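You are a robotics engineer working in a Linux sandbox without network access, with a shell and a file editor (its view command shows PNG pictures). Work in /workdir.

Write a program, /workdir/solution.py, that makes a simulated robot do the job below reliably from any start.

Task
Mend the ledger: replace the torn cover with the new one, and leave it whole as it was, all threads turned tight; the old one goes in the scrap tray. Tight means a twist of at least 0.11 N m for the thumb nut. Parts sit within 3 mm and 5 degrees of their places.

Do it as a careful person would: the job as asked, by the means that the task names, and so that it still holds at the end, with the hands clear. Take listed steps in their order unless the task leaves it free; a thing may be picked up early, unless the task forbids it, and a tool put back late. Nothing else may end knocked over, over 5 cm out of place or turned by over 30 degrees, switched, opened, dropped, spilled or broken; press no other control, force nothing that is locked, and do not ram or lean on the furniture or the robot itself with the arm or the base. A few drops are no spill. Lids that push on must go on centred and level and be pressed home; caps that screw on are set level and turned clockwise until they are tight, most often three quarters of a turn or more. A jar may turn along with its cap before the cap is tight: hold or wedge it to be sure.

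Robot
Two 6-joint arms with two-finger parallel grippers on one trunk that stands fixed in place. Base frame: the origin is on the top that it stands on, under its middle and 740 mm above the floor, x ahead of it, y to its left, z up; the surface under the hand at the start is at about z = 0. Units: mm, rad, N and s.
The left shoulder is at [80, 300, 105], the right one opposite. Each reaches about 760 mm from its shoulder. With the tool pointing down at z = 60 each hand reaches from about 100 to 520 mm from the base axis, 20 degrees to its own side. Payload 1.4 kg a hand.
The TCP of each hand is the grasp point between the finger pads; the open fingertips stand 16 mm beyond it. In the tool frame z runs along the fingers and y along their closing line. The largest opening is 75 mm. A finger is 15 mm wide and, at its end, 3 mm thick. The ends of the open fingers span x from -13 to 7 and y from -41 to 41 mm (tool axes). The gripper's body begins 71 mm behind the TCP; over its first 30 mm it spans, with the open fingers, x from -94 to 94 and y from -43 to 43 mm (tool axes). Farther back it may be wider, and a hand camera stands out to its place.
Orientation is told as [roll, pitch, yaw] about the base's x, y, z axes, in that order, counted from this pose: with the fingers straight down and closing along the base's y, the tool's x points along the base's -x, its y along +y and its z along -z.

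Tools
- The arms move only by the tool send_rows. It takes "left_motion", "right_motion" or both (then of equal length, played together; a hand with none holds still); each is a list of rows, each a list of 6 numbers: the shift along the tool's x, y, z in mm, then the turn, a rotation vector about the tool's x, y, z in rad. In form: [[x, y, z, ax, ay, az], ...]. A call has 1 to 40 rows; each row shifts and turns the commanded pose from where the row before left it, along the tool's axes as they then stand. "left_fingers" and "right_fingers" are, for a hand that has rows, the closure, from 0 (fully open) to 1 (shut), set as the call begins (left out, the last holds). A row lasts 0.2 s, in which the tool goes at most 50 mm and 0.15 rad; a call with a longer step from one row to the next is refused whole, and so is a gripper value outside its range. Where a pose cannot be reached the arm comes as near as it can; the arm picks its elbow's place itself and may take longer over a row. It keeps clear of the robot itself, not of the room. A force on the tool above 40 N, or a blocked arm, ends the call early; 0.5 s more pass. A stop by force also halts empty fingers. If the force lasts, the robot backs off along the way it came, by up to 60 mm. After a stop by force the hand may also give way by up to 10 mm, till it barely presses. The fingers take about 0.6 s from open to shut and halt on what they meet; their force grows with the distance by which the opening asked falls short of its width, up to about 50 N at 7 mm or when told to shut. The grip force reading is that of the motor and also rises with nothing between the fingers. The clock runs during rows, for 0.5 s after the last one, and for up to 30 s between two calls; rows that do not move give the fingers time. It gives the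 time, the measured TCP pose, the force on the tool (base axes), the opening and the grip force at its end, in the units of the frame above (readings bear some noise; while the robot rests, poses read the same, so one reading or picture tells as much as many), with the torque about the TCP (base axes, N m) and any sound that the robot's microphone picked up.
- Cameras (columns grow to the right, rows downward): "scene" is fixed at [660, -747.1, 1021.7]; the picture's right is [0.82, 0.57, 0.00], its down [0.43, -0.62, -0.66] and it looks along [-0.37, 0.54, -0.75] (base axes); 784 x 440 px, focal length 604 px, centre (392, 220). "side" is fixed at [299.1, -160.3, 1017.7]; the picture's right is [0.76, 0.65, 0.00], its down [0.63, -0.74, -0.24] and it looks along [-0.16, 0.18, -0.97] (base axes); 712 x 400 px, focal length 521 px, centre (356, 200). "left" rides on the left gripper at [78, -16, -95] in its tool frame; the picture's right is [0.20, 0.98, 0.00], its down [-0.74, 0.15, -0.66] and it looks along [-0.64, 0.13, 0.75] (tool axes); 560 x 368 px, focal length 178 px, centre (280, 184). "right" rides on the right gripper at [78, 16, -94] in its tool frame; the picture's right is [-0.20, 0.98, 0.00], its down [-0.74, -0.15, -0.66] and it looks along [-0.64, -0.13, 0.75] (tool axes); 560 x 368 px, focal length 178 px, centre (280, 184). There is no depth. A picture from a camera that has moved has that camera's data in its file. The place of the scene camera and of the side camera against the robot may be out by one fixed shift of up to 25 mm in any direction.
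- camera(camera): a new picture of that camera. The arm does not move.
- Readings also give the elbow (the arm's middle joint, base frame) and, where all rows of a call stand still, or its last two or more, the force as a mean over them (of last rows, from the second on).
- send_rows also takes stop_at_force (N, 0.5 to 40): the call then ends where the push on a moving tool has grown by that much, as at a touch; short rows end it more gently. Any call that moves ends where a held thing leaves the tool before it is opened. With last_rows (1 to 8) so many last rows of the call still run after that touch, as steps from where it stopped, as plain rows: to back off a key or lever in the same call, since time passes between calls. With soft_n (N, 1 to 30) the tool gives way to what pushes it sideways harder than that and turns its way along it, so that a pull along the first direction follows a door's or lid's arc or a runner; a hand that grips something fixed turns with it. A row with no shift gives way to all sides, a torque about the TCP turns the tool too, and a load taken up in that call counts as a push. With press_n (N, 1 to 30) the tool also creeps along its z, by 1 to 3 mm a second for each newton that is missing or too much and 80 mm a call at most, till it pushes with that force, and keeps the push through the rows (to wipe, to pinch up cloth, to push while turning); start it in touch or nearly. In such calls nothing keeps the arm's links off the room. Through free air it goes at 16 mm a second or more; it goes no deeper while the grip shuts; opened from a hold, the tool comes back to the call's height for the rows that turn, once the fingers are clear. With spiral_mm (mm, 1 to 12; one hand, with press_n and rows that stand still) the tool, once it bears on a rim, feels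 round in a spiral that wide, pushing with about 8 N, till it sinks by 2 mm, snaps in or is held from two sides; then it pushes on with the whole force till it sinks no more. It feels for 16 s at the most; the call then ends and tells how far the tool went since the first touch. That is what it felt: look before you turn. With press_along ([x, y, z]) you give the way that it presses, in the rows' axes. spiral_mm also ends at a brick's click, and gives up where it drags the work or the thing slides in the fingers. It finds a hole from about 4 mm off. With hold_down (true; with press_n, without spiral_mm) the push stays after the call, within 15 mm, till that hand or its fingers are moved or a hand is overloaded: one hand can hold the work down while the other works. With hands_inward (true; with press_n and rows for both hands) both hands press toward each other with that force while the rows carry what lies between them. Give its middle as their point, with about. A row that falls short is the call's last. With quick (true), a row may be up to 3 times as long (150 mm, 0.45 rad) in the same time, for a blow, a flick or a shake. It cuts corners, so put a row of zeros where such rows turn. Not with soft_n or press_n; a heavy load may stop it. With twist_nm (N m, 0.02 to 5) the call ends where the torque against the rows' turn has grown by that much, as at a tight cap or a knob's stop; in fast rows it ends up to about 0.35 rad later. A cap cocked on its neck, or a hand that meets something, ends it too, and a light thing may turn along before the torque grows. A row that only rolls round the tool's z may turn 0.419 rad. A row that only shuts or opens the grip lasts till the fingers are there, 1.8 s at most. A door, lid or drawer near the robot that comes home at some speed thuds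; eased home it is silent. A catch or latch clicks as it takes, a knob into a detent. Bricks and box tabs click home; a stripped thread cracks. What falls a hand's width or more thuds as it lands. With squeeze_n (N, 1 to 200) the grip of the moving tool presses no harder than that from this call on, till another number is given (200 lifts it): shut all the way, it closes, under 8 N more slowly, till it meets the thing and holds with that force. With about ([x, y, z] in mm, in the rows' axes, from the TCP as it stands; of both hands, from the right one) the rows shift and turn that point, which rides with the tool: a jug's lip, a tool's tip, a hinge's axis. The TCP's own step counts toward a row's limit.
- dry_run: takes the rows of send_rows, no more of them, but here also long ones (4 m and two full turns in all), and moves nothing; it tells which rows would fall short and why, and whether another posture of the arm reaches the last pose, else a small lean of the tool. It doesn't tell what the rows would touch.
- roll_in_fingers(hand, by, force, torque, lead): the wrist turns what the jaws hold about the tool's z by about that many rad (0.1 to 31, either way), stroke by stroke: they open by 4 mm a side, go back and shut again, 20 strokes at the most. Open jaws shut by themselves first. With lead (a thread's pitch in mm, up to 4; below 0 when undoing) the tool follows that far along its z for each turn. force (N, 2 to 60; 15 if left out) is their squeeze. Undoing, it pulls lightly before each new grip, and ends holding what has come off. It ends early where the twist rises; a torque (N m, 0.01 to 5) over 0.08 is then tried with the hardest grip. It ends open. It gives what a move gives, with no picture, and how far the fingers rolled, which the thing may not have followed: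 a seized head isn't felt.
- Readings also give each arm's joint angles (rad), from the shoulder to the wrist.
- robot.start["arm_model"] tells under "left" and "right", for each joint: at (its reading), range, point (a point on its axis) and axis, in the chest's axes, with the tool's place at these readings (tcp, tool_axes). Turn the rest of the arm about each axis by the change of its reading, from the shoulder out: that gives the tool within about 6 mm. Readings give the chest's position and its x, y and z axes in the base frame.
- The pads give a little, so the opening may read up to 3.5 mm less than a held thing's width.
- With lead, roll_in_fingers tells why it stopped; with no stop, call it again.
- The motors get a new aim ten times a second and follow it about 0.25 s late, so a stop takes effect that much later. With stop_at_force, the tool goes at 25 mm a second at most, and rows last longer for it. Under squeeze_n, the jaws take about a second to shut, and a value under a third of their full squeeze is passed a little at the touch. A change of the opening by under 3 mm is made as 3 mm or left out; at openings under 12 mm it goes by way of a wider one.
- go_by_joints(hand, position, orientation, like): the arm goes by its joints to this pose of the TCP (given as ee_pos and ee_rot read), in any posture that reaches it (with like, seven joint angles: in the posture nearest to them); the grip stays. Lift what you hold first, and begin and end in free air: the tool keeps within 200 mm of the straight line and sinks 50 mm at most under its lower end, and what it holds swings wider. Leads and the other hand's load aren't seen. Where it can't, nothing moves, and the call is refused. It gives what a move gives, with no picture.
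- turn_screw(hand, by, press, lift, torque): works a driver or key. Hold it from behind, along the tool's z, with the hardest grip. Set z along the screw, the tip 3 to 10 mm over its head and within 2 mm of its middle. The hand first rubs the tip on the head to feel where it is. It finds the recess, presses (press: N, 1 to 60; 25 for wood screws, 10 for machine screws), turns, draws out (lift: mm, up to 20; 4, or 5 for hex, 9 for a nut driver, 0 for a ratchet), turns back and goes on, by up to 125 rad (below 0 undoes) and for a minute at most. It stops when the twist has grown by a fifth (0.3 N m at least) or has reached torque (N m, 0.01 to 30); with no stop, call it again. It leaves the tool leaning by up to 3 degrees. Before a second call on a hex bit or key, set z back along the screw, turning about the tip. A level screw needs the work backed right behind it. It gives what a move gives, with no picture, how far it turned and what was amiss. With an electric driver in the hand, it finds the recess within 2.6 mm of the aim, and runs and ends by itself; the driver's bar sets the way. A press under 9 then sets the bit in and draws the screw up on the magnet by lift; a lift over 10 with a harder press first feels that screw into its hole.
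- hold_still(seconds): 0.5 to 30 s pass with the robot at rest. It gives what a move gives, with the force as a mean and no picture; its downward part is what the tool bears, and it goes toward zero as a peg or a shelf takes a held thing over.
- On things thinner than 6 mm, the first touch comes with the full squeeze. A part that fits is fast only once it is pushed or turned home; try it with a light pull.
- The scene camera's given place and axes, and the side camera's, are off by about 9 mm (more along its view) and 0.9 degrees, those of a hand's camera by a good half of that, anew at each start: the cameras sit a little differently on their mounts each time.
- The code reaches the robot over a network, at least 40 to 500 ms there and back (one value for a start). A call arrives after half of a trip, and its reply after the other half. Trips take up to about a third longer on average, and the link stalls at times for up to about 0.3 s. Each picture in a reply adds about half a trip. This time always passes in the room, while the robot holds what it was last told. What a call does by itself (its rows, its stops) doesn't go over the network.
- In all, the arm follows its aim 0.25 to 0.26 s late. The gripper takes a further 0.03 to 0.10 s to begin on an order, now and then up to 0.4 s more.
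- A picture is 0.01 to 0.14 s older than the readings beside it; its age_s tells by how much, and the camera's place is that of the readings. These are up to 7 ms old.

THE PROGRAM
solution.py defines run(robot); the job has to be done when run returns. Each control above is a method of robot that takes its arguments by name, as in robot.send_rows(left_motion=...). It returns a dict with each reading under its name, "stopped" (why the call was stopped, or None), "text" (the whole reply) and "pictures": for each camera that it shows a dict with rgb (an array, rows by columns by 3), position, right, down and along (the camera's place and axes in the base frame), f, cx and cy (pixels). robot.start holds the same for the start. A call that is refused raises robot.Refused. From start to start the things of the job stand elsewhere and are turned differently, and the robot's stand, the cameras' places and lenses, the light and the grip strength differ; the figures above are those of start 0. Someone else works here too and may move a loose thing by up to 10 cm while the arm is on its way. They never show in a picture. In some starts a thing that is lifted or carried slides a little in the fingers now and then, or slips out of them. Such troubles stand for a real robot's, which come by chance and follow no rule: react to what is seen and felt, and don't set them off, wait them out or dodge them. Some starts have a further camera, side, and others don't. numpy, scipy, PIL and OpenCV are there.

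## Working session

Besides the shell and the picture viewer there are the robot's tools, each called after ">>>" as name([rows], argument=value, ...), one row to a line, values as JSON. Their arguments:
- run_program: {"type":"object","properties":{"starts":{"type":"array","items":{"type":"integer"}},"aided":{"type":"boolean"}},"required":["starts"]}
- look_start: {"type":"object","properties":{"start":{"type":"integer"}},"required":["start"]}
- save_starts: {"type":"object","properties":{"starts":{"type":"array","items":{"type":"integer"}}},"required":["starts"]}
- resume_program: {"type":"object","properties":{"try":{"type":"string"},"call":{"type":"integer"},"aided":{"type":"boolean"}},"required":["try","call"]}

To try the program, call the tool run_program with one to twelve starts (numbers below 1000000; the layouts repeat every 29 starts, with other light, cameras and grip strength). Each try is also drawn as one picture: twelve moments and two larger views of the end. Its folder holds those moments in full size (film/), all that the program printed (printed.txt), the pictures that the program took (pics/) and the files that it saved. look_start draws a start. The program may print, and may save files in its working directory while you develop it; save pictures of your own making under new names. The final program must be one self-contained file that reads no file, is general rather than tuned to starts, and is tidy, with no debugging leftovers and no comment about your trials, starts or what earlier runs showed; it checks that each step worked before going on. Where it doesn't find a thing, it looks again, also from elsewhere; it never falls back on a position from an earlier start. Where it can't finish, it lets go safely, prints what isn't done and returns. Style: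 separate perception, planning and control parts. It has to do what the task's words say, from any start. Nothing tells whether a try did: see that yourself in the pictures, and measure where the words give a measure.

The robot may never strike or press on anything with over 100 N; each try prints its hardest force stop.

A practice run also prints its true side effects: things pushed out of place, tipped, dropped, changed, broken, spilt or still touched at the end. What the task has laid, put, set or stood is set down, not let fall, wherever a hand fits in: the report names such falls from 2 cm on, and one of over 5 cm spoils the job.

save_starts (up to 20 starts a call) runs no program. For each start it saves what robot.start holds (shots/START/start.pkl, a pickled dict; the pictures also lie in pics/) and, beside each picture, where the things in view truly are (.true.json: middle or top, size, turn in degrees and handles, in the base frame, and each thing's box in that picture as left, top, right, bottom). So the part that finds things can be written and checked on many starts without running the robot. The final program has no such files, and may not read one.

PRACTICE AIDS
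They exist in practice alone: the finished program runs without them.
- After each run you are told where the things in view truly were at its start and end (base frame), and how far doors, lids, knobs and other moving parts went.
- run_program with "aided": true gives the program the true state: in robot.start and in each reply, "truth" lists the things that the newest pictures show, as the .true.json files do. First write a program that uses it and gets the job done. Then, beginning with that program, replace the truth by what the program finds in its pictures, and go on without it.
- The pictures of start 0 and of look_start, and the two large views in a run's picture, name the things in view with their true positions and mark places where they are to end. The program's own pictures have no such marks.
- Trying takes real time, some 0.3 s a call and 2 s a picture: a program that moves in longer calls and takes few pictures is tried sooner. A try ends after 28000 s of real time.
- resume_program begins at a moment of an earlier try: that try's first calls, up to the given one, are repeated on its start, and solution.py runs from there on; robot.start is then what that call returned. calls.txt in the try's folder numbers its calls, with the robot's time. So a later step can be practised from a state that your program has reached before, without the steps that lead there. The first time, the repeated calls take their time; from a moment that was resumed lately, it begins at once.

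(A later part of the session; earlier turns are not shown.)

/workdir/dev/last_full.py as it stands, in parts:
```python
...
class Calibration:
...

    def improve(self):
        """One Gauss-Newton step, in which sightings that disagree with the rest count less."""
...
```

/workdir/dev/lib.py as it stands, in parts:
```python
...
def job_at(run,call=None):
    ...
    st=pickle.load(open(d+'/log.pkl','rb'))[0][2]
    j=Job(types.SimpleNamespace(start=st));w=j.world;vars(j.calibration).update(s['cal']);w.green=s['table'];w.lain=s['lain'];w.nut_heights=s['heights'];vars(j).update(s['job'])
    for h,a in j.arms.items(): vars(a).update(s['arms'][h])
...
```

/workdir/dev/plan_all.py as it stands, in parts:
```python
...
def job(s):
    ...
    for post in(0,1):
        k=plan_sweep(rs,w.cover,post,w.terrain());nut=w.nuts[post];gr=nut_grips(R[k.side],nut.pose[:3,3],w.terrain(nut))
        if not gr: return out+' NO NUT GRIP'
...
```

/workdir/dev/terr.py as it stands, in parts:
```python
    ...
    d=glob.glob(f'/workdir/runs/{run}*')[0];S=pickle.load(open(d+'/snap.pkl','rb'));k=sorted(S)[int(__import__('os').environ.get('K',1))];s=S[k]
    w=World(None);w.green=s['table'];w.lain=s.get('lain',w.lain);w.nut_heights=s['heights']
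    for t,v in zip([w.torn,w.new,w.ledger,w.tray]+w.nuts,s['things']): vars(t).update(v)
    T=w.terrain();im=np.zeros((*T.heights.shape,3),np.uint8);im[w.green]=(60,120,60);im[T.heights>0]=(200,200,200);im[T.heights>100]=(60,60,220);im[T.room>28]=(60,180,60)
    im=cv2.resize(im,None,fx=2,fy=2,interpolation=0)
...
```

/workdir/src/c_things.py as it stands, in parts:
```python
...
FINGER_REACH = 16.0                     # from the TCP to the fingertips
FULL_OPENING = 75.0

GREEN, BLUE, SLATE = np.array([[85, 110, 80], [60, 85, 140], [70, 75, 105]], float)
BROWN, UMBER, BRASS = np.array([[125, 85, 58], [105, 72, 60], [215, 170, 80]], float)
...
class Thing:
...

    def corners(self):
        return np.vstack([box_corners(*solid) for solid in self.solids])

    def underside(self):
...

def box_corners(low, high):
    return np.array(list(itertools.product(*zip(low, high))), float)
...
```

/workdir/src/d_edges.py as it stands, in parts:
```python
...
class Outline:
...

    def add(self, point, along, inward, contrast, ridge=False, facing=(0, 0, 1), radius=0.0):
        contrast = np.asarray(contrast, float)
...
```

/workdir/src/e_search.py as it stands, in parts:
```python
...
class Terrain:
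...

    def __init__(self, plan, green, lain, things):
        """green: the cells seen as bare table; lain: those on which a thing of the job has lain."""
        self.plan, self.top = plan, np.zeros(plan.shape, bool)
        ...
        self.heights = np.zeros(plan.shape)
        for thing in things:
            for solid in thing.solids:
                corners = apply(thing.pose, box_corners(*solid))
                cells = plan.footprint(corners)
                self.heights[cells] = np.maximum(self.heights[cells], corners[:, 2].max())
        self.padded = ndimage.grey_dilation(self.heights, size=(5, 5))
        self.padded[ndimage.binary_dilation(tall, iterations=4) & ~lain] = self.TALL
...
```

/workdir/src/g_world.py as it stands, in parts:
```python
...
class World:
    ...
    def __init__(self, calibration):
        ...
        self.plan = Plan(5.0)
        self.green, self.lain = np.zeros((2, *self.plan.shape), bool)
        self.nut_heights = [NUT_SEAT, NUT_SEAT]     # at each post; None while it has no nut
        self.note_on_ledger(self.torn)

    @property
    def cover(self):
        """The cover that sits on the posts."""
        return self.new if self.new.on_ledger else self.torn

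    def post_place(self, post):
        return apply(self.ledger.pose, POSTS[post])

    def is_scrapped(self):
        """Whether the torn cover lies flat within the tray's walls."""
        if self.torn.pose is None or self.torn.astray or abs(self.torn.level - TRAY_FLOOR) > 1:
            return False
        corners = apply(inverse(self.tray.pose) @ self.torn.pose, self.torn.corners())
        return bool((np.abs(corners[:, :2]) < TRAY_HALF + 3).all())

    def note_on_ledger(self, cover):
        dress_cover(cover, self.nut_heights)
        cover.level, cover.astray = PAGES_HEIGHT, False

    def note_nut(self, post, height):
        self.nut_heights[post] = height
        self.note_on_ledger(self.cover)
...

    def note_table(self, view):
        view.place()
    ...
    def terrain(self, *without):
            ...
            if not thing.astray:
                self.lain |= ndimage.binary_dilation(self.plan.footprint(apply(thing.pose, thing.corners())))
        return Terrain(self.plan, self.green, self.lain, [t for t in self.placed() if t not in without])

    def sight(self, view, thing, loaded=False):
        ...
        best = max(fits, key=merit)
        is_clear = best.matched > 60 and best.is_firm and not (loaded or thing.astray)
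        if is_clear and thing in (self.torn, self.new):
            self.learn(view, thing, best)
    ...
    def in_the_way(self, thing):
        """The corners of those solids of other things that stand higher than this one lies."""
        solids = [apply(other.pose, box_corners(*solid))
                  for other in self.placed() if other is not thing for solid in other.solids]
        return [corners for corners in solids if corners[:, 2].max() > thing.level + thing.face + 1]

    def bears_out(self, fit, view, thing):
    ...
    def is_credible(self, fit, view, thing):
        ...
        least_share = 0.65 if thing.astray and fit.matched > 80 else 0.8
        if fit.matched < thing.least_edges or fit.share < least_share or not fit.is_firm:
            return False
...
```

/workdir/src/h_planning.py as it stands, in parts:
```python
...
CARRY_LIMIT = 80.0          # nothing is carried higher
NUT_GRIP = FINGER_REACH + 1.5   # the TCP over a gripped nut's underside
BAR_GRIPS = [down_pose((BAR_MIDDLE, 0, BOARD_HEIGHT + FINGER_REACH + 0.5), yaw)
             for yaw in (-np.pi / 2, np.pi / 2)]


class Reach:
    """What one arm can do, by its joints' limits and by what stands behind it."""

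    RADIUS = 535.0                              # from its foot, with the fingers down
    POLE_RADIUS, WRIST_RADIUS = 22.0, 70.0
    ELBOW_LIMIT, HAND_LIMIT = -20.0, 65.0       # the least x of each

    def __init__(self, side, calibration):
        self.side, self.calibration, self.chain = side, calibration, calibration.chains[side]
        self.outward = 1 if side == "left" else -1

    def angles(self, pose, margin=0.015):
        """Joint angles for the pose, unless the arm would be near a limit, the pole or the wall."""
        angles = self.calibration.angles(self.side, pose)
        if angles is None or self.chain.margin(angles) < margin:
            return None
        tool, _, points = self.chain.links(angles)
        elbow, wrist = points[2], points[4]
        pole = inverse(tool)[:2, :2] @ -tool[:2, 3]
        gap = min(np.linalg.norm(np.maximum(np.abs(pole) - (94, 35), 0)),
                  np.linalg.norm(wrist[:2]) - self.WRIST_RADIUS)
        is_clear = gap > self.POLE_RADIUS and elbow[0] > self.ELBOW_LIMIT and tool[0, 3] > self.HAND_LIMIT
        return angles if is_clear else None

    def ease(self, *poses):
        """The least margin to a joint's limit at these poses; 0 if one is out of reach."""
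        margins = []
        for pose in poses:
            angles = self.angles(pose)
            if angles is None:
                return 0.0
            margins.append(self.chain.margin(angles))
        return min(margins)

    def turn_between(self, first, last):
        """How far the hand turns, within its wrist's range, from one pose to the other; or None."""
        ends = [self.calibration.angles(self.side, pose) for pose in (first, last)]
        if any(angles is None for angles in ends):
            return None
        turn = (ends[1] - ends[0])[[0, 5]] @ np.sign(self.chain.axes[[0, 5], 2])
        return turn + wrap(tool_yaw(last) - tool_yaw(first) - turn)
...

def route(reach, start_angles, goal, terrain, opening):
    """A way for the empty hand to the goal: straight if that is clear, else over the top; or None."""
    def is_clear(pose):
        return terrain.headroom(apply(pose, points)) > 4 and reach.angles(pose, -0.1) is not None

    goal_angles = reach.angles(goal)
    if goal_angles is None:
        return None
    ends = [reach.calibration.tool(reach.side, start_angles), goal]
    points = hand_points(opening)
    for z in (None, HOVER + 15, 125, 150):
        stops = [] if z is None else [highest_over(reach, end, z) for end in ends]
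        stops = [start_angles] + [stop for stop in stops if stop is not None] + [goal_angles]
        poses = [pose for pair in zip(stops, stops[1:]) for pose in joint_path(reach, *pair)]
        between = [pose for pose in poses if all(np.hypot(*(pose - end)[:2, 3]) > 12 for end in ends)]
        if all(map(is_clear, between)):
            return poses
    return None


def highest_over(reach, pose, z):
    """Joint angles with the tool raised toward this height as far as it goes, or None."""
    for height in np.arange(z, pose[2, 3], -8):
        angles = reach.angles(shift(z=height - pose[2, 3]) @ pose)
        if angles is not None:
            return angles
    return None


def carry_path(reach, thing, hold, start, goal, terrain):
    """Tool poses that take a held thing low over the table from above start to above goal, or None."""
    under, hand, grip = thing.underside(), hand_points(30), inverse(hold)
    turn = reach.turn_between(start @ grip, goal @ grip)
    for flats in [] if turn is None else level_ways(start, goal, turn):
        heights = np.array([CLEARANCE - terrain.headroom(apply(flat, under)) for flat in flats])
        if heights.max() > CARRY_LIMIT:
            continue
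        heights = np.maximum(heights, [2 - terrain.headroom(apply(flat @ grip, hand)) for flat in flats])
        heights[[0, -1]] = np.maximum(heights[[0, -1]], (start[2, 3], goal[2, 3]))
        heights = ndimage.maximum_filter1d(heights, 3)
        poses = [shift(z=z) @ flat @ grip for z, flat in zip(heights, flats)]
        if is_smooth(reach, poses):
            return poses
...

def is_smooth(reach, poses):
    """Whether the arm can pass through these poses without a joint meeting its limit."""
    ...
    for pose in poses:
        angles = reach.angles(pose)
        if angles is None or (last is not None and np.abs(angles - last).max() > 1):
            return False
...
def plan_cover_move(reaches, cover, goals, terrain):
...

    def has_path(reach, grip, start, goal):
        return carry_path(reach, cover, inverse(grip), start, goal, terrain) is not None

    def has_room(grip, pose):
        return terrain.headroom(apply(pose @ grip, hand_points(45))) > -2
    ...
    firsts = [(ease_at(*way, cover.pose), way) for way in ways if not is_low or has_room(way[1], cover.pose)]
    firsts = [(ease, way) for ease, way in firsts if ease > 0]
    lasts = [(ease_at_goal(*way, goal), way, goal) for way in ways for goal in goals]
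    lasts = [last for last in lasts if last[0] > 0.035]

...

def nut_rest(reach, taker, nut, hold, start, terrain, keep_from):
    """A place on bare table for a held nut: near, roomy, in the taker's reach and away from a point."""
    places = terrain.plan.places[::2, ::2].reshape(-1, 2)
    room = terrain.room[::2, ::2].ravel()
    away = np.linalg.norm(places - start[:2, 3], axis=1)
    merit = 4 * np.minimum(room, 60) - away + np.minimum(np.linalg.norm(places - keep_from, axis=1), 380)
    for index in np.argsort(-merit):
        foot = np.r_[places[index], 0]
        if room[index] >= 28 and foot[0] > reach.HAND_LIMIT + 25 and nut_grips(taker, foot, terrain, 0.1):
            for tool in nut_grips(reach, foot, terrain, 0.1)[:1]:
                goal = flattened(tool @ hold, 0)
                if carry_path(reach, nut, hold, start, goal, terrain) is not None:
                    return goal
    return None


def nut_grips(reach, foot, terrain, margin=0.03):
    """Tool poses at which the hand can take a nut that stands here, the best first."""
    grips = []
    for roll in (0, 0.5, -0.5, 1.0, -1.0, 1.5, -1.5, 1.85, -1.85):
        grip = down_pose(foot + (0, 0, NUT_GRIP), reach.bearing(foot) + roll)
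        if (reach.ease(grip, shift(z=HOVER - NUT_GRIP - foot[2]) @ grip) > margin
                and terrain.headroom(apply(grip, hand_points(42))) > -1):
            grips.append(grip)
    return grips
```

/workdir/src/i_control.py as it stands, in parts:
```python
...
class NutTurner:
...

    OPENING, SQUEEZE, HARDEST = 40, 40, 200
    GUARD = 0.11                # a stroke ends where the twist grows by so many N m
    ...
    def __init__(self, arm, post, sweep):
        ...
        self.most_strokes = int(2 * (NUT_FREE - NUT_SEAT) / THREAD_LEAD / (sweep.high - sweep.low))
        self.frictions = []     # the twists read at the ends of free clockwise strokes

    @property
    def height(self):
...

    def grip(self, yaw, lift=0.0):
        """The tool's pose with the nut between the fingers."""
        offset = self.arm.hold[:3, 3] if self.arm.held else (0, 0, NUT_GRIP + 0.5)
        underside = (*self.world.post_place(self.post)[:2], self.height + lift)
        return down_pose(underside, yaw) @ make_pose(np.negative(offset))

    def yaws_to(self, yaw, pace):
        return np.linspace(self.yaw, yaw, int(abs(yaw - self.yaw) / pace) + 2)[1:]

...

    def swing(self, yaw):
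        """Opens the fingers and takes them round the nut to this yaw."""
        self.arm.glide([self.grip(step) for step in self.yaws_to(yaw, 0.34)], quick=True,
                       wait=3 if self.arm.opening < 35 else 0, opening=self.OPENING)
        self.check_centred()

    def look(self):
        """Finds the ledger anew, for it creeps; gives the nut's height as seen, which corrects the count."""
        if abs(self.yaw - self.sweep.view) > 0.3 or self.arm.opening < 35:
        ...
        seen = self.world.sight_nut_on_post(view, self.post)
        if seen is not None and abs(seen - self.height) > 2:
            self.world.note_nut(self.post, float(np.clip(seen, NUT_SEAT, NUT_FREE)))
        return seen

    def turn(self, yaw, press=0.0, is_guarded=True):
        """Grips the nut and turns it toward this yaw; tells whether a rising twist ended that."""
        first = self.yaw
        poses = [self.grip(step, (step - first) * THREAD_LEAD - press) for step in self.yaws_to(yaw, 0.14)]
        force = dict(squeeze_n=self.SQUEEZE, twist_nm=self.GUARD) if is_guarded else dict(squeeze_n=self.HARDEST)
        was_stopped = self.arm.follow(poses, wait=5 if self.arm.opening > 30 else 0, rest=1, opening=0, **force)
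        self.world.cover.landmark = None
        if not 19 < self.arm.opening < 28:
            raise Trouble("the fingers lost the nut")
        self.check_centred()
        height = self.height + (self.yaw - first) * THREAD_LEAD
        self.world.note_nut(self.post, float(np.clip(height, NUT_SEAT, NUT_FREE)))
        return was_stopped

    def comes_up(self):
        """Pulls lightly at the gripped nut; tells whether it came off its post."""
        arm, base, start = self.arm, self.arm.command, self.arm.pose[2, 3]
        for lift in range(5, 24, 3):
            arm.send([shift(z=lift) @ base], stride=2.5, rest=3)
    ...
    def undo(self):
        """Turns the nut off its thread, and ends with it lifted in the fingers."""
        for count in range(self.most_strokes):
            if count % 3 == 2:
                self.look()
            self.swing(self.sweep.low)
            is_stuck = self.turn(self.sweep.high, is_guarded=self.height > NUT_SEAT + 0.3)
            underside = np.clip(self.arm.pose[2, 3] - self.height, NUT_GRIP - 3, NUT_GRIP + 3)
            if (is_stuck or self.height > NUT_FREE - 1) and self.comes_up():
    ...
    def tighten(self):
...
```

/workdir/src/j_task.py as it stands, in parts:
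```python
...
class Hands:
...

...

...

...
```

```bash
cd /workdir/dev; python - <<'E'
from lib import *
for run,i in(('019_start3',195),('019_start6',319)):
    L=load(run)
    for c in (i-1,i,i+1):
        n,k,r=L[c];print(run,c,n,{a:(b if 'motion' not in a else len(b)) for a,b in k.items()},r['time'],r['stopped'],r['left_ee_pos'],r['left_gripper_width'],r['left_grasp_force'],[l for l in r['text'].split('\n') if not l.startswith(('left','right','chest','time','stopped'))])
        print('    ',[(t['centre'],t['yaw'],t['tilt'],t['foot_top_z']) for t in r['truth'] if 'torn' in t['name']])
    print(np.array(L[i][1]['left_motion']).round(1).tolist())
E
grep -h "held" ../runs/019_start[36]/trace.txt | cut -c1-110 | tail -50
```

```text
019_start3 194 send_rows {'left_motion': 6, 'squeeze_n': 45, 'left_fingers': 1.0} 523.2 None [233.6, 274.1, 40.0] 25.5 40.6 []
     [([234.0, 201.0, 37.0], 91.0, 12, [4.0, 69.0])]
019_start3 195 send_rows {'left_motion': 9} 525.7 stopped in row 9 (left hand): the held thing left the tool; the commanded pose is now the measured one [233.1, 273.7, 62.5] 0.5 0.1 []
     [([236.0, 202.0, 36.0], 91.0, 12, [4.0, 69.0])]
019_start3 196 send_rows {'left_motion': 4, 'left_fingers': 0.43999999999999995} 527.2 None [233.1, 273.9, 62.5] 42.3 0.1 []
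     [([236.0, 202.0, 36.0], 91.0, 12, [4.0, 69.0])]
[[0.8, -0.6, -3.4, -0.0, -0.0, -0.0], [0.8, -0.5, -3.5, -0.0, -0.0, -0.0], [0.7, -0.4, -3.5, -0.0, -0.0, -0.0], [0.6, -0.3, -3.5, -0.0, -0.0, -0.0], [0.6, -0.2, -3.5, -0.0, -0.0, -0.0], [0.5, -0.1, -3.6, -0.0, -0.0, -0.0], [0.4, 0.0, -3.6, -0.0, -0.0, -0.0], [0.0, 0.0, 0.0, 0.0, 0.0, 0.0], [0.0, 0.0, 0.0, 0.0, 0.0, 0.0]]
019_start6 318 send_rows {'left_motion': 6, 'squeeze_n': 45, 'left_fingers': 1.0} 790.4 None [282.8, 324.2, 35.9] 25.4 50.3 []
     [([283.0, 251.0, 37.0], 91.0, 12, [5.0, 69.0])]
019_start6 319 send_rows {'left_motion': 9} 792.6 stopped in row 9 (left hand): the held thing left the tool; the commanded pose is now the measured one [283.2, 320.6, 60.8] 0.0 38.5 []
     [([284.0, 253.0, 36.0], 91.0, 12, [4.0, 69.0])]
019_start6 320 send_rows {'left_motion': 4, 'left_fingers': 0.43999999999999995} 794.3 None [283.4, 321.1, 60.7] 42.1 0.0 []
     [([284.0, 253.0, 36.0], 91.0, 12, [4.0, 69.0])]
[[0.3, -1.2, -3.6, -0.0, -0.0, -0.0], [0.3, -1.1, -3.7, -0.0, -0.0, -0.0], [0.2, -1.0, -3.7, -0.0, -0.0, -0.0], [0.1, -0.9, -3.7, -0.0, -0.0, -0.0], [0.1, -0.8, -3.8, -0.0, -0.0, -0.0], [0.0, -0.7, -3.8, -0.0, -0.0, -0.0], [-0.0, -0.6, -3.8, -0.0, -0.0, -0.0], [0.0, 0.0, 0.0, 0.0, 0.0, 0.0], [0.0, 0.0, 0.0, 0.0, 0.0, 0.0]]
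 76 held thumb nut [-0.4 -0.3 0.6 | 0.0 -0.0 -0.0] <361 48 39 y85 t0> <224 58 56 y-155 t0>
 78 held thumb nut [-0.3 -0.3 0.2 | 0.0 -0.0 -0.0] <361 48 39 y85 t0> <123 78 9 y73 t0>
128 held thumb nut [-0.7 -0.0 -1.3 | 0.0 -0.0 0.0] <359 50 57 y-150 t1> <118 79 0 y73 t0>
130 held thumb nut [-0.7 -0.1 -1.1 | 0.0 -0.0 0.0] <397 101 13 y162 t1> <118 79 0 y73 t0>
151 held torn cover [-0.2 -0.0 -0.6 | 0.0 0.2 0.0] <286 -15 52 y86 t1>
154 held torn cover [0.0 0.1 0.1 | 0.1 -0.2 0.1] <235 200 38 y90 t1>
174 held torn cover [-1.4 -0.7 -0.2 | -0.1 0.1 0.4] <234 198 37 y92 t1>
176 held torn cover [-0.0 -0.0 -0.0 | -0.0 0.1 -0.0] <233 202 34 y90 t1>
255 held torn cover [-0.8 -0.0 -0.4 | -0.0 0.1 0.0] <240 223 31 y91 t1>
258 held torn cover [0.1 0.2 0.2 | 0.1 -0.1 -0.0] <237 202 38 y90 t1>
295 held torn cover [-1.4 0.1 0.1 | 0.0 -0.1 0.2] <237 198 36 y91 t1>
297 held torn cover [-0.1 -0.0 -0.0 | 0.0 0.0 -0.0] <233 180 35 y90 t1>
315 held torn cover [-0.9 0.1 1.1 | 2.8 4.8 0.1] <235 179 27 y91 t5>
318 held torn cover [-0.0 -0.1 -0.1 | 0.1 -0.1 -0.0] <234 200 39 y90 t1>
 76 held thumb nut [-0.0 -0.2 1.9 | 0.0 -0.0 -0.0] <285 147 39 y97 t0> <148 133 58 y-138 t2>
 80 held thumb nut [-0.5 -0.2 1.9 | 0.0 -0.0 -0.0] <285 147 39 y97 t0> <43 134 9 y162 t4>
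133 held thumb nut [-0.0 -0.1 0.3 | 0.0 -0.0 -0.0] <286 147 57 y-137 t1> <45 129 0 y161 t0>
135 held thumb nut [-0.1 -0.1 0.8 | 0.0 -0.0 -0.0] <398 132 11 y117 t0> <45 129 0 y161 t0>
153 held torn cover [-0.4 0.4 -0.4 | 0.1 -0.2 -0.2] <224 70 53 y97 t1>
155 held torn cover [0.1 0.2 0.3 | 0.3 -0.3 0.0] <283 249 54 y90 t1>
175 held torn cover [-0.5 -0.2 0.3 | 0.1 -0.2 0.1] <283 250 40 y91 t0>
177 held torn cover [0.0 0.0 0.0 | 0.1 -0.1 -0.0] <284 250 38 y90 t0>
214 held torn cover [-1.4 -0.1 1.0 | 0.1 0.0 0.2] <287 252 42 y91 t0>
218 held torn cover [-0.0 -0.0 0.0 | -0.0 0.0 -0.0] <285 250 37 y91 t1>
285 held torn cover [-0.1 -0.0 1.0 | 0.2 0.3 0.1] <285 251 42 y91 t0>
288 held torn cover [-0.0 -0.0 -0.1 | -0.1 0.1 -0.0] <282 251 39 y90 t0>
374 held torn cover [-0.4 -0.4 0.8 | 0.1 0.1 -0.1] <282 252 40 y92 t0>
376 held torn cover [0.0 0.0 0.0 | 0.0 -0.0 0.0] <284 251 37 y91 t0>
445 held torn cover [-0.8 -0.0 0.7 | -0.0 0.2 -0.1] <284 252 41 y91 t0>
448 held torn cover [0.0 0.0 0.0 | 0.0 -0.1 0.0] <283 251 38 y91 t0>
```

```bash
cd /workdir/dev; python - <<'E'
from lib import *
rows=[]
for d in sorted(glob.glob('/workdir/runs/020_*')):
    F=pickle.load(open(d+'/fits.pkl','rb'))
    for f in F:
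        if f['share']>=.8 and f['matched']>60 and len(f['edges']['points'])>150 and np.linalg.norm(f['pose'][:3,3])>330:
            W=f['cam']@f['pose'];rows.append((np.linalg.norm(f['pose'][:3,3]),d[-7:],f['call'],f['matched'],round(f['share'],2),round(W[2,3],1),round(np.degrees(tilt_of(W)),1)))
for r in sorted(rows)[-28:]: print('%.0f'%r[0],*r[1:])
print(len(rows))
E
```

```text
380 start26 19 115 0.88 -1.1 1.1
381 start26 21 165 0.98 27.1 0.3
383 _start6 21 93 0.88 29.3 1.1
383 _start6 21 93 0.88 29.2 1.1
383 _start2 4 179 0.95 -1.3 0.2
395 _start7 8 85 0.89 2.8 0.3
395 _start7 8 85 0.89 2.8 0.3
397 start10 6 65 0.92 -1.5 0.1
409 _start5 10 74 0.92 27.7 0.1
412 _start8 19 97 0.89 0.6 0.3
412 start18 21 105 0.95 26.6 0.1
413 start18 4 122 0.98 -1.5 0.2
417 _start3 8 106 1.0 -1.6 0.6
424 _start7 21 153 0.98 25.2 0.2
431 _start0 21 132 0.97 24.5 0.1
432 start10 4 119 0.95 -1.0 0.4
447 _start7 4 128 0.85 -18.2 2.8
452 _start2 21 78 0.95 27.9 0.7
457 _start2 10 78 0.84 -0.4 0.1
457 _start2 10 78 0.84 -0.4 0.1
463 _start7 4 163 0.84 -18.4 2.9
473 _start0 4 164 0.81 -1.0 0.1
487 _start6 4 98 0.92 -1.5 0.1
501 start26 4 170 0.93 0.4 0.2
546 _start7 10 83 0.81 0.6 0.4
550 _start8 4 211 0.91 -1.7 1.6
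616 start27 4 72 0.8 -21.6 11.6
641 _start8 10 66 0.97 -0.1 0.0
56
```

```bash
cd /workdir/dev; python - <<'E'
from lib import *
for d in sorted(glob.glob('/workdir/runs/020_*')):
    S=pickle.load(open(d+'/snap.pkl','rb'));o=d[-7:]
    for k in (sorted(S)[1],max(S)):
        for h in('left','right'):
            v=S[k]['cal']['values'][h]/Calibration.SPREAD;o+='  %s %.1f@%d |%.1f|'%(h[0],np.abs(v).max(),np.abs(v).argmax(),np.linalg.norm(v))
    print(o)
E
```

```text
_start0  l 1.9@3 |3.1|  r 2.0@13 |4.3|  l 1.9@3 |3.7|  r 2.3@15 |4.9|
_start1  l 1.8@3 |3.6|  r 2.0@22 |3.3|  l 2.2@3 |4.6|  r 2.0@22 |3.6|
start10  l 1.5@22 |2.7|  r 1.7@21 |3.4|  l 1.5@22 |3.3|  r 1.7@21 |3.4|
start18  l 1.4@4 |2.8|  r 2.5@15 |3.7|  l 1.4@4 |3.0|  r 2.6@15 |3.9|
_start2  l 3.1@16 |4.6|  r 2.0@12 |3.3|  l 4.3@16 |5.6|  r 2.0@12 |3.3|
start26  l 1.9@15 |3.0|  r 1.3@17 |2.7|  l 2.1@22 |4.2|  r 1.4@17 |3.0|
start27  l 7.6@3 |11.2|  r 2.0@22 |3.6|  l 7.6@3 |11.2|  r 1.7@3 |4.0|
_start3  l 2.5@15 |3.9|  r 1.8@22 |3.1|  l 2.3@15 |4.3|  r 2.1@22 |3.9|
_start5  l 1.5@13 |2.8|  r 1.3@12 |2.3|  l 1.6@13 |3.2|  r 1.1@12 |2.5|
_start6  l 1.5@22 |2.8|  r 1.4@17 |2.8|  l 1.5@22 |3.4|  r 1.7@17 |3.3|
_start7  l 1.5@22 |2.5|  r 2.3@17 |3.8|  l 1.8@22 |2.9|  r 2.3@17 |4.0|
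_start8  l 2.0@5 |3.2|  r 1.4@14 |2.5|  l 2.7@16 |4.5|  r 1.6@3 |3.0|
```

```bash
cd /workdir; cp -r src /workdir/dev/src_020; python - <<'E'
import sys;sys.path.insert(0,'dev')
from ed import *
# ---- reach
cut(H,'class Reach:','    def turn_between','''class Reach:
    """What one arm can do, by its joints' limits and by what stands round its foot.

    Its ease at a pose is the way left to the nearest limit in rad; 200 mm of room count as one rad.
    """

    RADIUS = 535.0                              # from its foot, with the fingers down
    ELBOW_LIMIT, HAND_LIMIT = -65.0, 65.0       # the least x of each
    BODY = np.array([(x, y * way, -68) for x, y in ((-94, 22), (-20, 47), (20, 47)) for way in (1, -1)])
    TIPS = np.array([(0, 27, FINGER_REACH), (0, -27, FINGER_REACH)])
    STRICT, LENIENT = 0.015, -0.025             # the least ease in plans, and in carrying them out

    def __init__(self, side, calibration):
        self.side, self.calibration, self.chain = side, calibration, calibration.chains[side]
        self.outward = 1 if side == "left" else -1

    @property
    def home(self):
        return self.around(0.25, 230, 162)

    def room(self, angles):
        """How much nearer the arm may come to the pole, to its own foot or to the wall."""
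        def gap(points, half):
            return np.linalg.norm(np.maximum(np.abs(points) - half, 0), axis=-1).min()

        tool, _, points = self.chain.links(angles)
        elbow, wrist = points[2], points[4]
        body, tips = (apply(tool, part) - self.chain.foot for part in (self.BODY, self.TIPS))
        return min(gap(inverse(tool)[:2, :2] @ -tool[:2, 3], (94, 35)) - 22, gap(wrist[:2], 0) - 92,
                   gap(body, (0, 0, 84)) - 73, gap(tips, (*PLATE_HALF, 20)) - 26,
                   elbow[0] - self.ELBOW_LIMIT, tool[0, 3] - self.HAND_LIMIT)

    def ease_of(self, angles):
        return -1.0 if angles is None else min(self.chain.margin(angles), self.room(angles) / 200)

    def ease(self, *poses):
        return min(self.ease_of(self.calibration.angles(self.side, pose)) for pose in poses)

    def angles(self, pose, least_ease=STRICT):
        angles = self.calibration.angles(self.side, pose)
        return angles if self.ease_of(angles) > least_ease else None

''')
cut(H,'def route(','def carry_path','''def route(reach, start_angles, goal, terrain, opening):
    """A way for the empty hand to the goal: straight if that is clear, else over the top; or None."""
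    def is_clear(pose):
        angles = reach.calibration.angles(reach.side, pose)
        return (angles is not None and reach.chain.margin(angles) > -0.1 and reach.room(angles) > -10
                and terrain.headroom(apply(pose, points)) > 4)

    goal_angles = reach.angles(goal, reach.LENIENT)
    if goal_angles is None:
        return None
    ends = [reach.calibration.tool(reach.side, start_angles), goal]
    points = hand_points(opening)
    for detour, z in itertools.product(([], [reach.angles(reach.home)]), (0, HOVER + 15, 125, 150)):
        stops = [start_angles, highest_over(reach, ends[0], z), *detour, highest_over(reach, goal, z),
                 goal_angles]
        stops = [stop for stop in stops if stop is not None]
        poses = [pose for pair in zip(stops, stops[1:]) for pose in joint_path(reach, *pair)]
        between = [pose for pose in poses if all(np.hypot(*(pose - end)[:2, 3]) > 12 for end in ends)]
        if all(map(is_clear, between)):
            return poses
    return None


def highest_over(reach, pose, z):
    """Joint angles with the tool raised toward this height as far as it goes, or None."""
    for height in np.arange(z, pose[2, 3], -6):
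        angles = reach.angles(shift(z=height - pose[2, 3]) @ pose, 0)
        if angles is not None:
            return angles
    return None


def hover_over(reach, grip):
    """The pose from which the hand comes down to a grip."""
    angles = highest_over(reach, shift(z=24) @ grip, HOVER)
    return shift(z=24) @ grip if angles is None else reach.calibration.tool(reach.side, angles)


def can_get_to(reach, grip, terrain):
    return route(reach, reach.angles(reach.home), hover_over(reach, grip), terrain, FULL_OPENING) is not None


''')
sub(H,'def carry_path(reach, thing, hold, start, goal, terrain):','def carry_path(reach, thing, hold, start, goal, terrain, least_ease=Reach.STRICT):')
sub(H,'if is_smooth(reach, poses):','if is_smooth(reach, poses, least_ease):')
sub(H,'def is_smooth(reach, poses):','def is_smooth(reach, poses, least_ease):')
sub(H,'''        angles = reach.angles(pose)
        if angles is None or (last''','''        angles = reach.angles(pose, least_ease)
        if angles is None or (last''')
sub(H,'firsts = [(ease, way) for ease, way in firsts if ease > 0]','''firsts = [(ease, (reach, grip)) for ease, (reach, grip) in firsts]''')
sub(H,'''    firsts = [(ease, (reach, grip)) for ease, (reach, grip) in firsts]
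''','''    firsts = [(ease, way) for ease, way in firsts
              if ease > Reach.LENIENT and can_get_to(way[0], cover.pose @ way[1], terrain)]
''')
sub(H,'''    def has_path(reach, grip, start, goal):
        return carry_path(reach, cover, inverse(grip), start, goal, terrain) is not None
''','''    def has_path(reach, grip, start, goal):
        least_ease = min(Reach.STRICT, ease_at(reach, grip, start) - 0.01)
        return carry_path(reach, cover, inverse(grip), start, goal, terrain, least_ease) is not None
''')
cut(H,'def nut_rest(',None,'''def nut_rest(reach, taker, nut, hold, start, terrain, keep_from):
    """A place on bare table for a held nut: near, roomy, in the taker's reach and away from a point."""
    places = terrain.plan.places[::2, ::2].reshape(-1, 2)
    room = terrain.room[::2, ::2].ravel()
    away = np.linalg.norm(places - start[:2, 3], axis=1)
    merit = 4 * np.minimum(room, 60) - away + np.minimum(np.linalg.norm(places - keep_from, axis=1), 380)
    for index in np.argsort(-merit):
        foot = np.r_[places[index], 0]
        if room[index] >= 28 and next(nut_grips(taker, foot, terrain, 0.12), None) is not None:
            for tool in itertools.islice(nut_grips(reach, foot, terrain, 0.12), 1):
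                goal = flattened(tool @ hold, 0)
                if carry_path(reach, nut, hold, start, goal, terrain, Reach.LENIENT) is not None:
                    return goal
    return None


def nut_grips(reach, foot, terrain, least_ease):
    """Tool poses at which the hand can take a nut that stands here, the best first."""
    if np.linalg.norm(foot - reach.chain.foot) > Reach.RADIUS:
        return
    hand = hand_points(NUT_OPENING)
    for roll in sorted(np.linspace(-1.8, 1.8, 13), key=abs):
        grip = down_pose(foot + (0, 0, NUT_GRIP), reach.bearing(foot) + roll)
        if (terrain.headroom(apply(grip, hand)) > -1
                and reach.ease(grip, shift(z=45 - foot[2] / 2) @ grip) > least_ease):
            yield grip
''')
sub(H,'NUT_GRIP = FINGER_REACH + 1.5   # the TCP over a gripped nut\'s underside\n','NUT_GRIP = FINGER_REACH + 1.5   # the TCP over a gripped nut\'s underside\nNUT_OPENING = 40.0\n')
sub(C,'FULL_OPENING = 75.0\n','FULL_OPENING = 75.0\nPLATE_HALF = np.array([36.0, 100.0])    # the plate that an arm stands on\n')
sub(C,'def box_corners(low, high):','''def robot_solids(feet):
    """The corners of the robot's parts that stand on the table, up to where a carried thing may meet them."""
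    column = box_corners((-42, -42, 0), (42, 42, 75))
    plate = box_corners((*-PLATE_HALF, 0), (*PLATE_HALF, 4))
    return [column] + [foot + solid for foot in feet for solid in (plate, column)]


def box_corners(low, high):''')
# ---- terrain
sub(E,'''    def __init__(self, plan, green, lain, things):
        """green: the cells seen as bare table; lain: those on which a thing of the job has lain."""''','''    def __init__(self, plan, green, lain, solids):
        """green: the cells seen as bare table; lain: those that a known thing covers or has covered."""''')
sub(E,'''        for thing in things:
            for solid in thing.solids:
                corners = apply(thing.pose, box_corners(*solid))
                cells = plan.footprint(corners)
                self.heights[cells] = np.maximum(self.heights[cells], corners[:, 2].max())
''','''        for corners in solids:
            cells = plan.footprint(corners)
            self.heights[cells] = np.maximum(self.heights[cells], corners[:, 2].max())
''')
sub(C,'''    def corners(self):
        return np.vstack([box_corners(*solid) for solid in self.solids])
''','''    def boxes(self, pose):
        """The corners of each of its solids when it has this pose."""
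        return [apply(pose, box_corners(*solid)) for solid in self.solids]
''')
sub(G,'''        self.green, self.lain = np.zeros((2, *self.plan.shape), bool)
''','''        self.robot_solids = robot_solids([chain.foot for chain in calibration.chains.values()])
        self.green = np.zeros(self.plan.shape, bool)
        self.lain = ndimage.binary_dilation(sum(map(self.plan.footprint, self.robot_solids)), iterations=7)
''')
sub(G,'''        corners = apply(inverse(self.tray.pose) @ self.torn.pose, self.torn.corners())
''','''        corners = np.vstack(self.torn.boxes(inverse(self.tray.pose) @ self.torn.pose))
''')
sub(G,'''                self.lain |= ndimage.binary_dilation(self.plan.footprint(apply(thing.pose, thing.corners())))
        return Terrain(self.plan, self.green, self.lain, [t for t in self.placed() if t not in without])
''','''                self.lain |= ndimage.binary_dilation(self.plan.footprint(np.vstack(thing.boxes(thing.pose))))
        return Terrain(self.plan, self.green, self.lain, self.robot_solids + self.solids(*without))
''')
sub(G,'''    def note_table(self, view):''','''    def solids(self, *without):
        return [box for thing in self.placed() if thing not in without for box in thing.boxes(thing.pose)]

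    def note_table(self, view):''')
sub(G,'''        solids = [apply(other.pose, box_corners(*solid))
                  for other in self.placed() if other is not thing for solid in other.solids]
        return [corners for corners in solids if corners[:, 2].max() > thing.level + thing.face + 1]
''','''        return [box for box in self.solids(thing) if box[:, 2].max() > thing.level + thing.face + 1]
''')
sub(G,'''        for solid in thing.solids:
            view.hide(apply(inverse(mount) @ hold, box_corners(*solid)), grow=3)
''','''        for box in thing.boxes(inverse(mount) @ hold):
            view.hide(box, grow=3)
''')
# ---- sightings
sub(G,'''        is_clear = best.matched > 60 and best.is_firm and not (loaded or thing.astray)
        if is_clear and thing in (self.torn, self.new):''','''        is_clear = best.matched > 60 and best.share > 0.85 and best.is_firm and best.range < 440
        if is_clear and thing in (self.torn, self.new) and not (loaded or thing.astray):''')
sub(G,'if fit.matched < thing.least_edges or fit.share < least_share or not fit.is_firm:','if fit.matched < thing.least_edges or fit.share < least_share or fit.range > 490 or not fit.is_firm:')
sub(D,'''    @property
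    def merit(self):''','''    @property
    def range(self):
        return np.linalg.norm(self.pose[:3, 3])

    @property
    def merit(self):''')
cut(F,'    def add(self','    def improve','''    @property
    def oddness(self):
        return sum(((values / self.SPREAD) ** 2).sum() for values in self.values.values())

    def add(self, side, angles, fit, landmark=None):
        """Takes a sighting in, unless only most unlikely values would explain it."""
        noise = 0.3 * np.linalg.inv(fit.weight + np.diag([1e-3] * 3 + [50.0] * 3))
        noise += np.diag([0.15 ** 2] * 3 + [0.001 ** 2] * 3)
        if landmark is not None:
            joints = self.slopes(side, angles, self.landmarks[landmark])[:, :6]
            noise += joints @ joints.T * self.PLAY ** 2
        whiten = np.linalg.inv(np.linalg.cholesky(noise))
        oddness, before = self.oddness, copy.deepcopy((self.values, self.landmarks, self.covariance))
        self.sightings.append((side, angles, fit.free_pose, whiten, landmark))
        for _ in range(4 if len(self.sightings) < 16 else 2):
            self.improve()
        if self.oddness > oddness + 35:
            self.sightings.pop()
            self.values, self.landmarks, self.covariance = before

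''')
# ---- nut turner
sub(I,'OPENING, SQUEEZE, HARDEST = 40, 40, 200','SQUEEZE, HARDEST = 40, 200')
sub(I,'''        self.frictions = []     # the twists read at the ends of free clockwise strokes
''','''        self.frictions = []     # the twists read at the ends of free clockwise strokes
        self.droop = 0.0        # how far under its command the tool comes to rest
''')
cut(I,'    def grip(self, yaw, lift=0.0):','    def yaws_to','''    def grip(self, yaw, lift=0.0):
        """The tool's pose with the nut between the fingers, whose tips stay clear of the cover's bar."""
        x, y, _ = self.world.post_place(self.post)
        if self.arm.held:
            return down_pose((x, y, self.height + lift), yaw) @ make_pose(-self.arm.hold[:3, 3])
        return down_pose((x, y, max(self.height, NUT_SEAT + 2.5) + NUT_GRIP + lift), yaw)

''')
cut(I,'    def swing(self, yaw):','    def look(self)','''    def swing(self, yaw):
        """Opens the fingers and takes them round the nut to this yaw, a little above their grip."""
        poses = [self.grip(step, self.droop + 4) for step in (self.yaw, *self.yaws_to(yaw, 0.34))]
        self.arm.glide(poses + [self.grip(yaw, self.droop)], quick=True,
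                       wait=2 if self.arm.opening < 35 else 0, opening=NUT_OPENING)
        self.check_centred()

''')
sub(I,'''        if seen is not None and abs(seen - self.height) > 2:
            self.world.note_nut(self.post, float(np.clip(seen, NUT_SEAT, NUT_FREE)))
''','''        if seen is not None and abs(seen - self.height) > 2.5:
            self.note_height((seen + self.height) / 2)
''')
sub(I,'''    def yaws_to(self''','''    def note_height(self, height):
        self.world.note_nut(self.post, float(np.clip(height, NUT_SEAT, NUT_FREE)))

    def yaws_to(self''')
cut(I,'    def turn(self, yaw','    def comes_up','''    def turn(self, yaw, press=0.0, is_guarded=True):
        """Grips the nut and turns it toward this yaw; tells whether a rising twist ended that."""
        arm, first = self.arm, self.yaw
        poses = [self.grip(step, (step - first) * THREAD_LEAD + self.droop - press)
                 for step in self.yaws_to(yaw, 0.14)]
        force = dict(squeeze_n=self.SQUEEZE, twist_nm=self.GUARD) if is_guarded else dict(squeeze_n=self.HARDEST)
        was_stopped = arm.follow(poses, wait=5 if arm.opening > 30 else 0, rest=1, opening=0, **force)
        self.world.cover.landmark = None
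        if not 19 < arm.opening < 28:
            raise Trouble("the fingers lost the nut")
        self.check_centred()
        rise = (self.yaw - first) * THREAD_LEAD
        if arm.held is None:
            self.droop = float(np.clip(self.droop + 0.6 * arm.miss(self.grip(self.yaw, rise))[2], -3, 5))
        self.note_height(self.height + rise)
        return was_stopped

''')
sub(I,'''        for count in range(self.most_strokes):
            if count % 3 == 2:
                self.look()
            self.swing(self.sweep.low)
            is_stuck = self.turn(self.sweep.high, is_guarded=self.height > NUT_SEAT + 0.3)
''','''        is_tight = self.height < NUT_FREE - 0.2
        for count in range(self.most_strokes):
            if count % 3 == 2:
                self.look()
            self.swing(self.sweep.low)
            is_stuck = self.turn(self.sweep.high, is_guarded=not is_tight)
            is_tight = is_stuck and self.height < NUT_SEAT + 3
''')
sub(I,"if (is_stuck or self.height > NUT_FREE - 1) and self.comes_up():","if (self.height > NUT_FREE - 1 or is_stuck and not is_tight) and self.comes_up():")
sub(I,"return (self.height if seen is None else seen) < NUT_SEAT + 2","return (self.height if seen is None else seen) < NUT_SEAT + 3.8")
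# ---- job
sub(J,'self.travel(arm, arm.reach.around(0.25, 230, 162))','self.travel(arm, arm.reach.home)')
sub(J,'self.travel(arm, shift(z=max(24, HOVER - grip_for()[2, 3])) @ grip_for(), opening)','self.travel(arm, hover_over(arm.reach, grip_for()), opening)')
sub(J,'turner.grip(turner.sweep.view), turner.OPENING)','turner.grip(turner.sweep.view), NUT_OPENING)')
cut(J,'    def carry(self, arm, goal):','    def approach','''    def carry(self, arm, goal):
        """Lifts the held thing and takes it low over the table to above the goal."""
        def path():
            for least_ease in (Reach.STRICT, Reach.LENIENT, 2 * Reach.LENIENT):
                poses = carry_path(arm.reach, arm.held, arm.hold, start, goal, terrain, least_ease)
                if poses is not None:
                    return poses
            raise Trouble(f"there is no way to carry the {arm.held.name}")

        start, terrain = arm.pose @ arm.hold, self.world.terrain()
        start = flattened(start, start[2, 3])
        arm.trim = np.zeros(6)
        arm.glide([shift(z=3) @ path()[0]], stride=4)
        arm.check_hold()
        poses = path()
        arm.settle(poses[0], 2.5, 2)
        arm.glide(poses, stride=20)
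        return arm.check_hold()

''')
cut(J,'    def pick_nut(self','    def fetch_fallen_nut','''    def pick_nut(self, nut, arms):
        """Picks a loose nut up with the first of these arms that can; gives that arm."""
        terrain = self.world.terrain(nut)
        for least_ease, arm in itertools.product((0.05, Reach.LENIENT), arms):
            for grip in nut_grips(arm.reach, nut.pose[:3, 3], terrain, least_ease):
                if can_get_to(arm.reach, grip, self.world.terrain()):
                    self.practise(arm.side, self.world.new)
                    self.pick(self.use(arm.side), nut, lambda: down_pose(
                        nut.pose[:3, 3] + (0, 0, NUT_GRIP), tool_yaw(grip)), NUT_OPENING, 30)
                    return arm
        raise Trouble("no hand can take the thumb nut")

''')
sub('dev/plan_all.py',"gr=nut_grips(R[k.side],nut.pose[:3,3],w.terrain(nut))","gr=list(nut_grips(R[k.side],nut.pose[:3,3],w.terrain(nut),.05))")
sub('dev/terr.py',"w=World(None);w.green=s['table'];w.lain=s.get('lain',w.lain);w.nut_heights=s['heights']","w=job_at(d.split('/')[-1],k).world")
sub('dev/terr.py',"im[T.heights>100]","im[T.heights>70]=(200,60,60);im[T.heights>100]")
sub('dev/lib.py',"w.lain=s['lain'];","w.lain|=s['lain'];")
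E
dev/mk.sh dev/debug.py; cd dev; time python plan_all.py
```

```text
 0 f485 l4.0 (160,130 r60) l4.0 (200,160 r35) L | R(260,-165 r45) L | ok ok views [5, 5]
 1 f480 l4.0 (110,130 r60) l4.0 (310,90 r55) L | R | ok ok views [5, 5]
 2 f510 l4.0 (200,250 r45) l4.0 (450,200 r60) L | R(245,-135 r51) L | ok ok views [5, 5]
 3 f455 l4.0 (120,80 r59) l4.0 (380,100 r40) L | R | ok ok views [5, 5]
 4 f445 l4.0 (120,80 r65) l4.0 (130,10 r57) L | R(245,-180 r25) L | ok ok views [5, 5]
 5 f520 l4.0 (110,80 r65) l4.0 (360,40 r55) L | R | ok ok views [5, 5]
 6 f520 l4.0 (140,180 r38) l4.0 (390,130 r60) L | R(275,-180 r45) L | ok ok views [5, 5]
 7 f495 l4.0 (180,130 r60) l4.0 (310,160 r35) L | R(185,-135 r28) L | ok ok views [5, 5]
 8 f520 l3.6 (110,140 r62) l4.0 (380,70 r60) L | R | ok ok views [5, 5]
 9 f440 l4.0 (140,80 r62) l4.0 (380,100 r45) L | R | ok ok views [5, 5]
10 f470 l4.0 (150,200 r40) l4.0 (370,170 r63) L | L | ok ok views [5, 5]
11 f510 l4.0 (110,150 r52) l4.0 (390,130 r65) L | R(275,-195 r59) L | ok ok views [5, 5]
12 f495 l4.0 (320,140 r55) l4.0 (390,100 r63) L | R | ok ok views [5, 5]
13 f455 l4.0 (100,50 r60) l4.0 (360,90 r55) L | R | ok ok views [5, 5]
14 f510 l4.0 (380,130 r60) l4.0 (450,140 r55) L | R | ok ok views [5, 5]
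15 f475 l4.0 (160,130 r60) l4.0 (280,160 r35) L | R(245,-180 r38) L | ok ok views [5, 5]
16 f505 l4.0 (120,100 r63) l4.0 (230,140 r55) L | R | ok ok views [5, 5]
17 f515 l4.0 (110,100 r65) l4.0 (390,30 r65) L | R | ok ok views [5, 5]
18 f460 l4.0 (260,210 r35) l4.0 (400,180 r60) L | L | ok ok views [5, 5]
19 f510 l4.0 (180,130 r62) l4.0 (420,160 r30) L | R(245,-180 r38) L | ok ok views [5, 5]
20 f500 l4.0 (200,140 r55) l4.0 (350,140 r50) L | R | ok ok views [5, 5]
21 f520 l4.0 (200,250 r40) l4.0 (470,220 r50) L | R(200,-105 r50) L | ok ok views [5, 5]
22 f480 l4.0 (90,90 r57) l4.0 (420,90 r60) L | R | ok ok views [5, 5]
23 f475 l4.0 (220,110 r35) l4.0 (360,80 r61) L | R | ok ok views [5, 5]
24 f505 l4.0 (110,100 r59) l4.0 (420,30 r65) L | R | ok ok views [5, 5]
25 f480 l4.0 (110,110 r58) l4.0 (420,40 r55) L | R | ok ok views [5, 5]
26 f520 l4.0 (220,130 r62) l4.0 (330,150 r45) L | R(245,-210 r25) L | ok ok views [5, 5]
27 f515 l4.0 (100,10 r60) l4.0 (170,40 r55) L | R | ok ok views [5, 5]
28 f490 l4.0 (90,130 r50) l4.0 (430,120 r60) L | R | ok ok views [5, 5]
real	0m46.142s
user	1m30.174s
sys	0m0.284s
```

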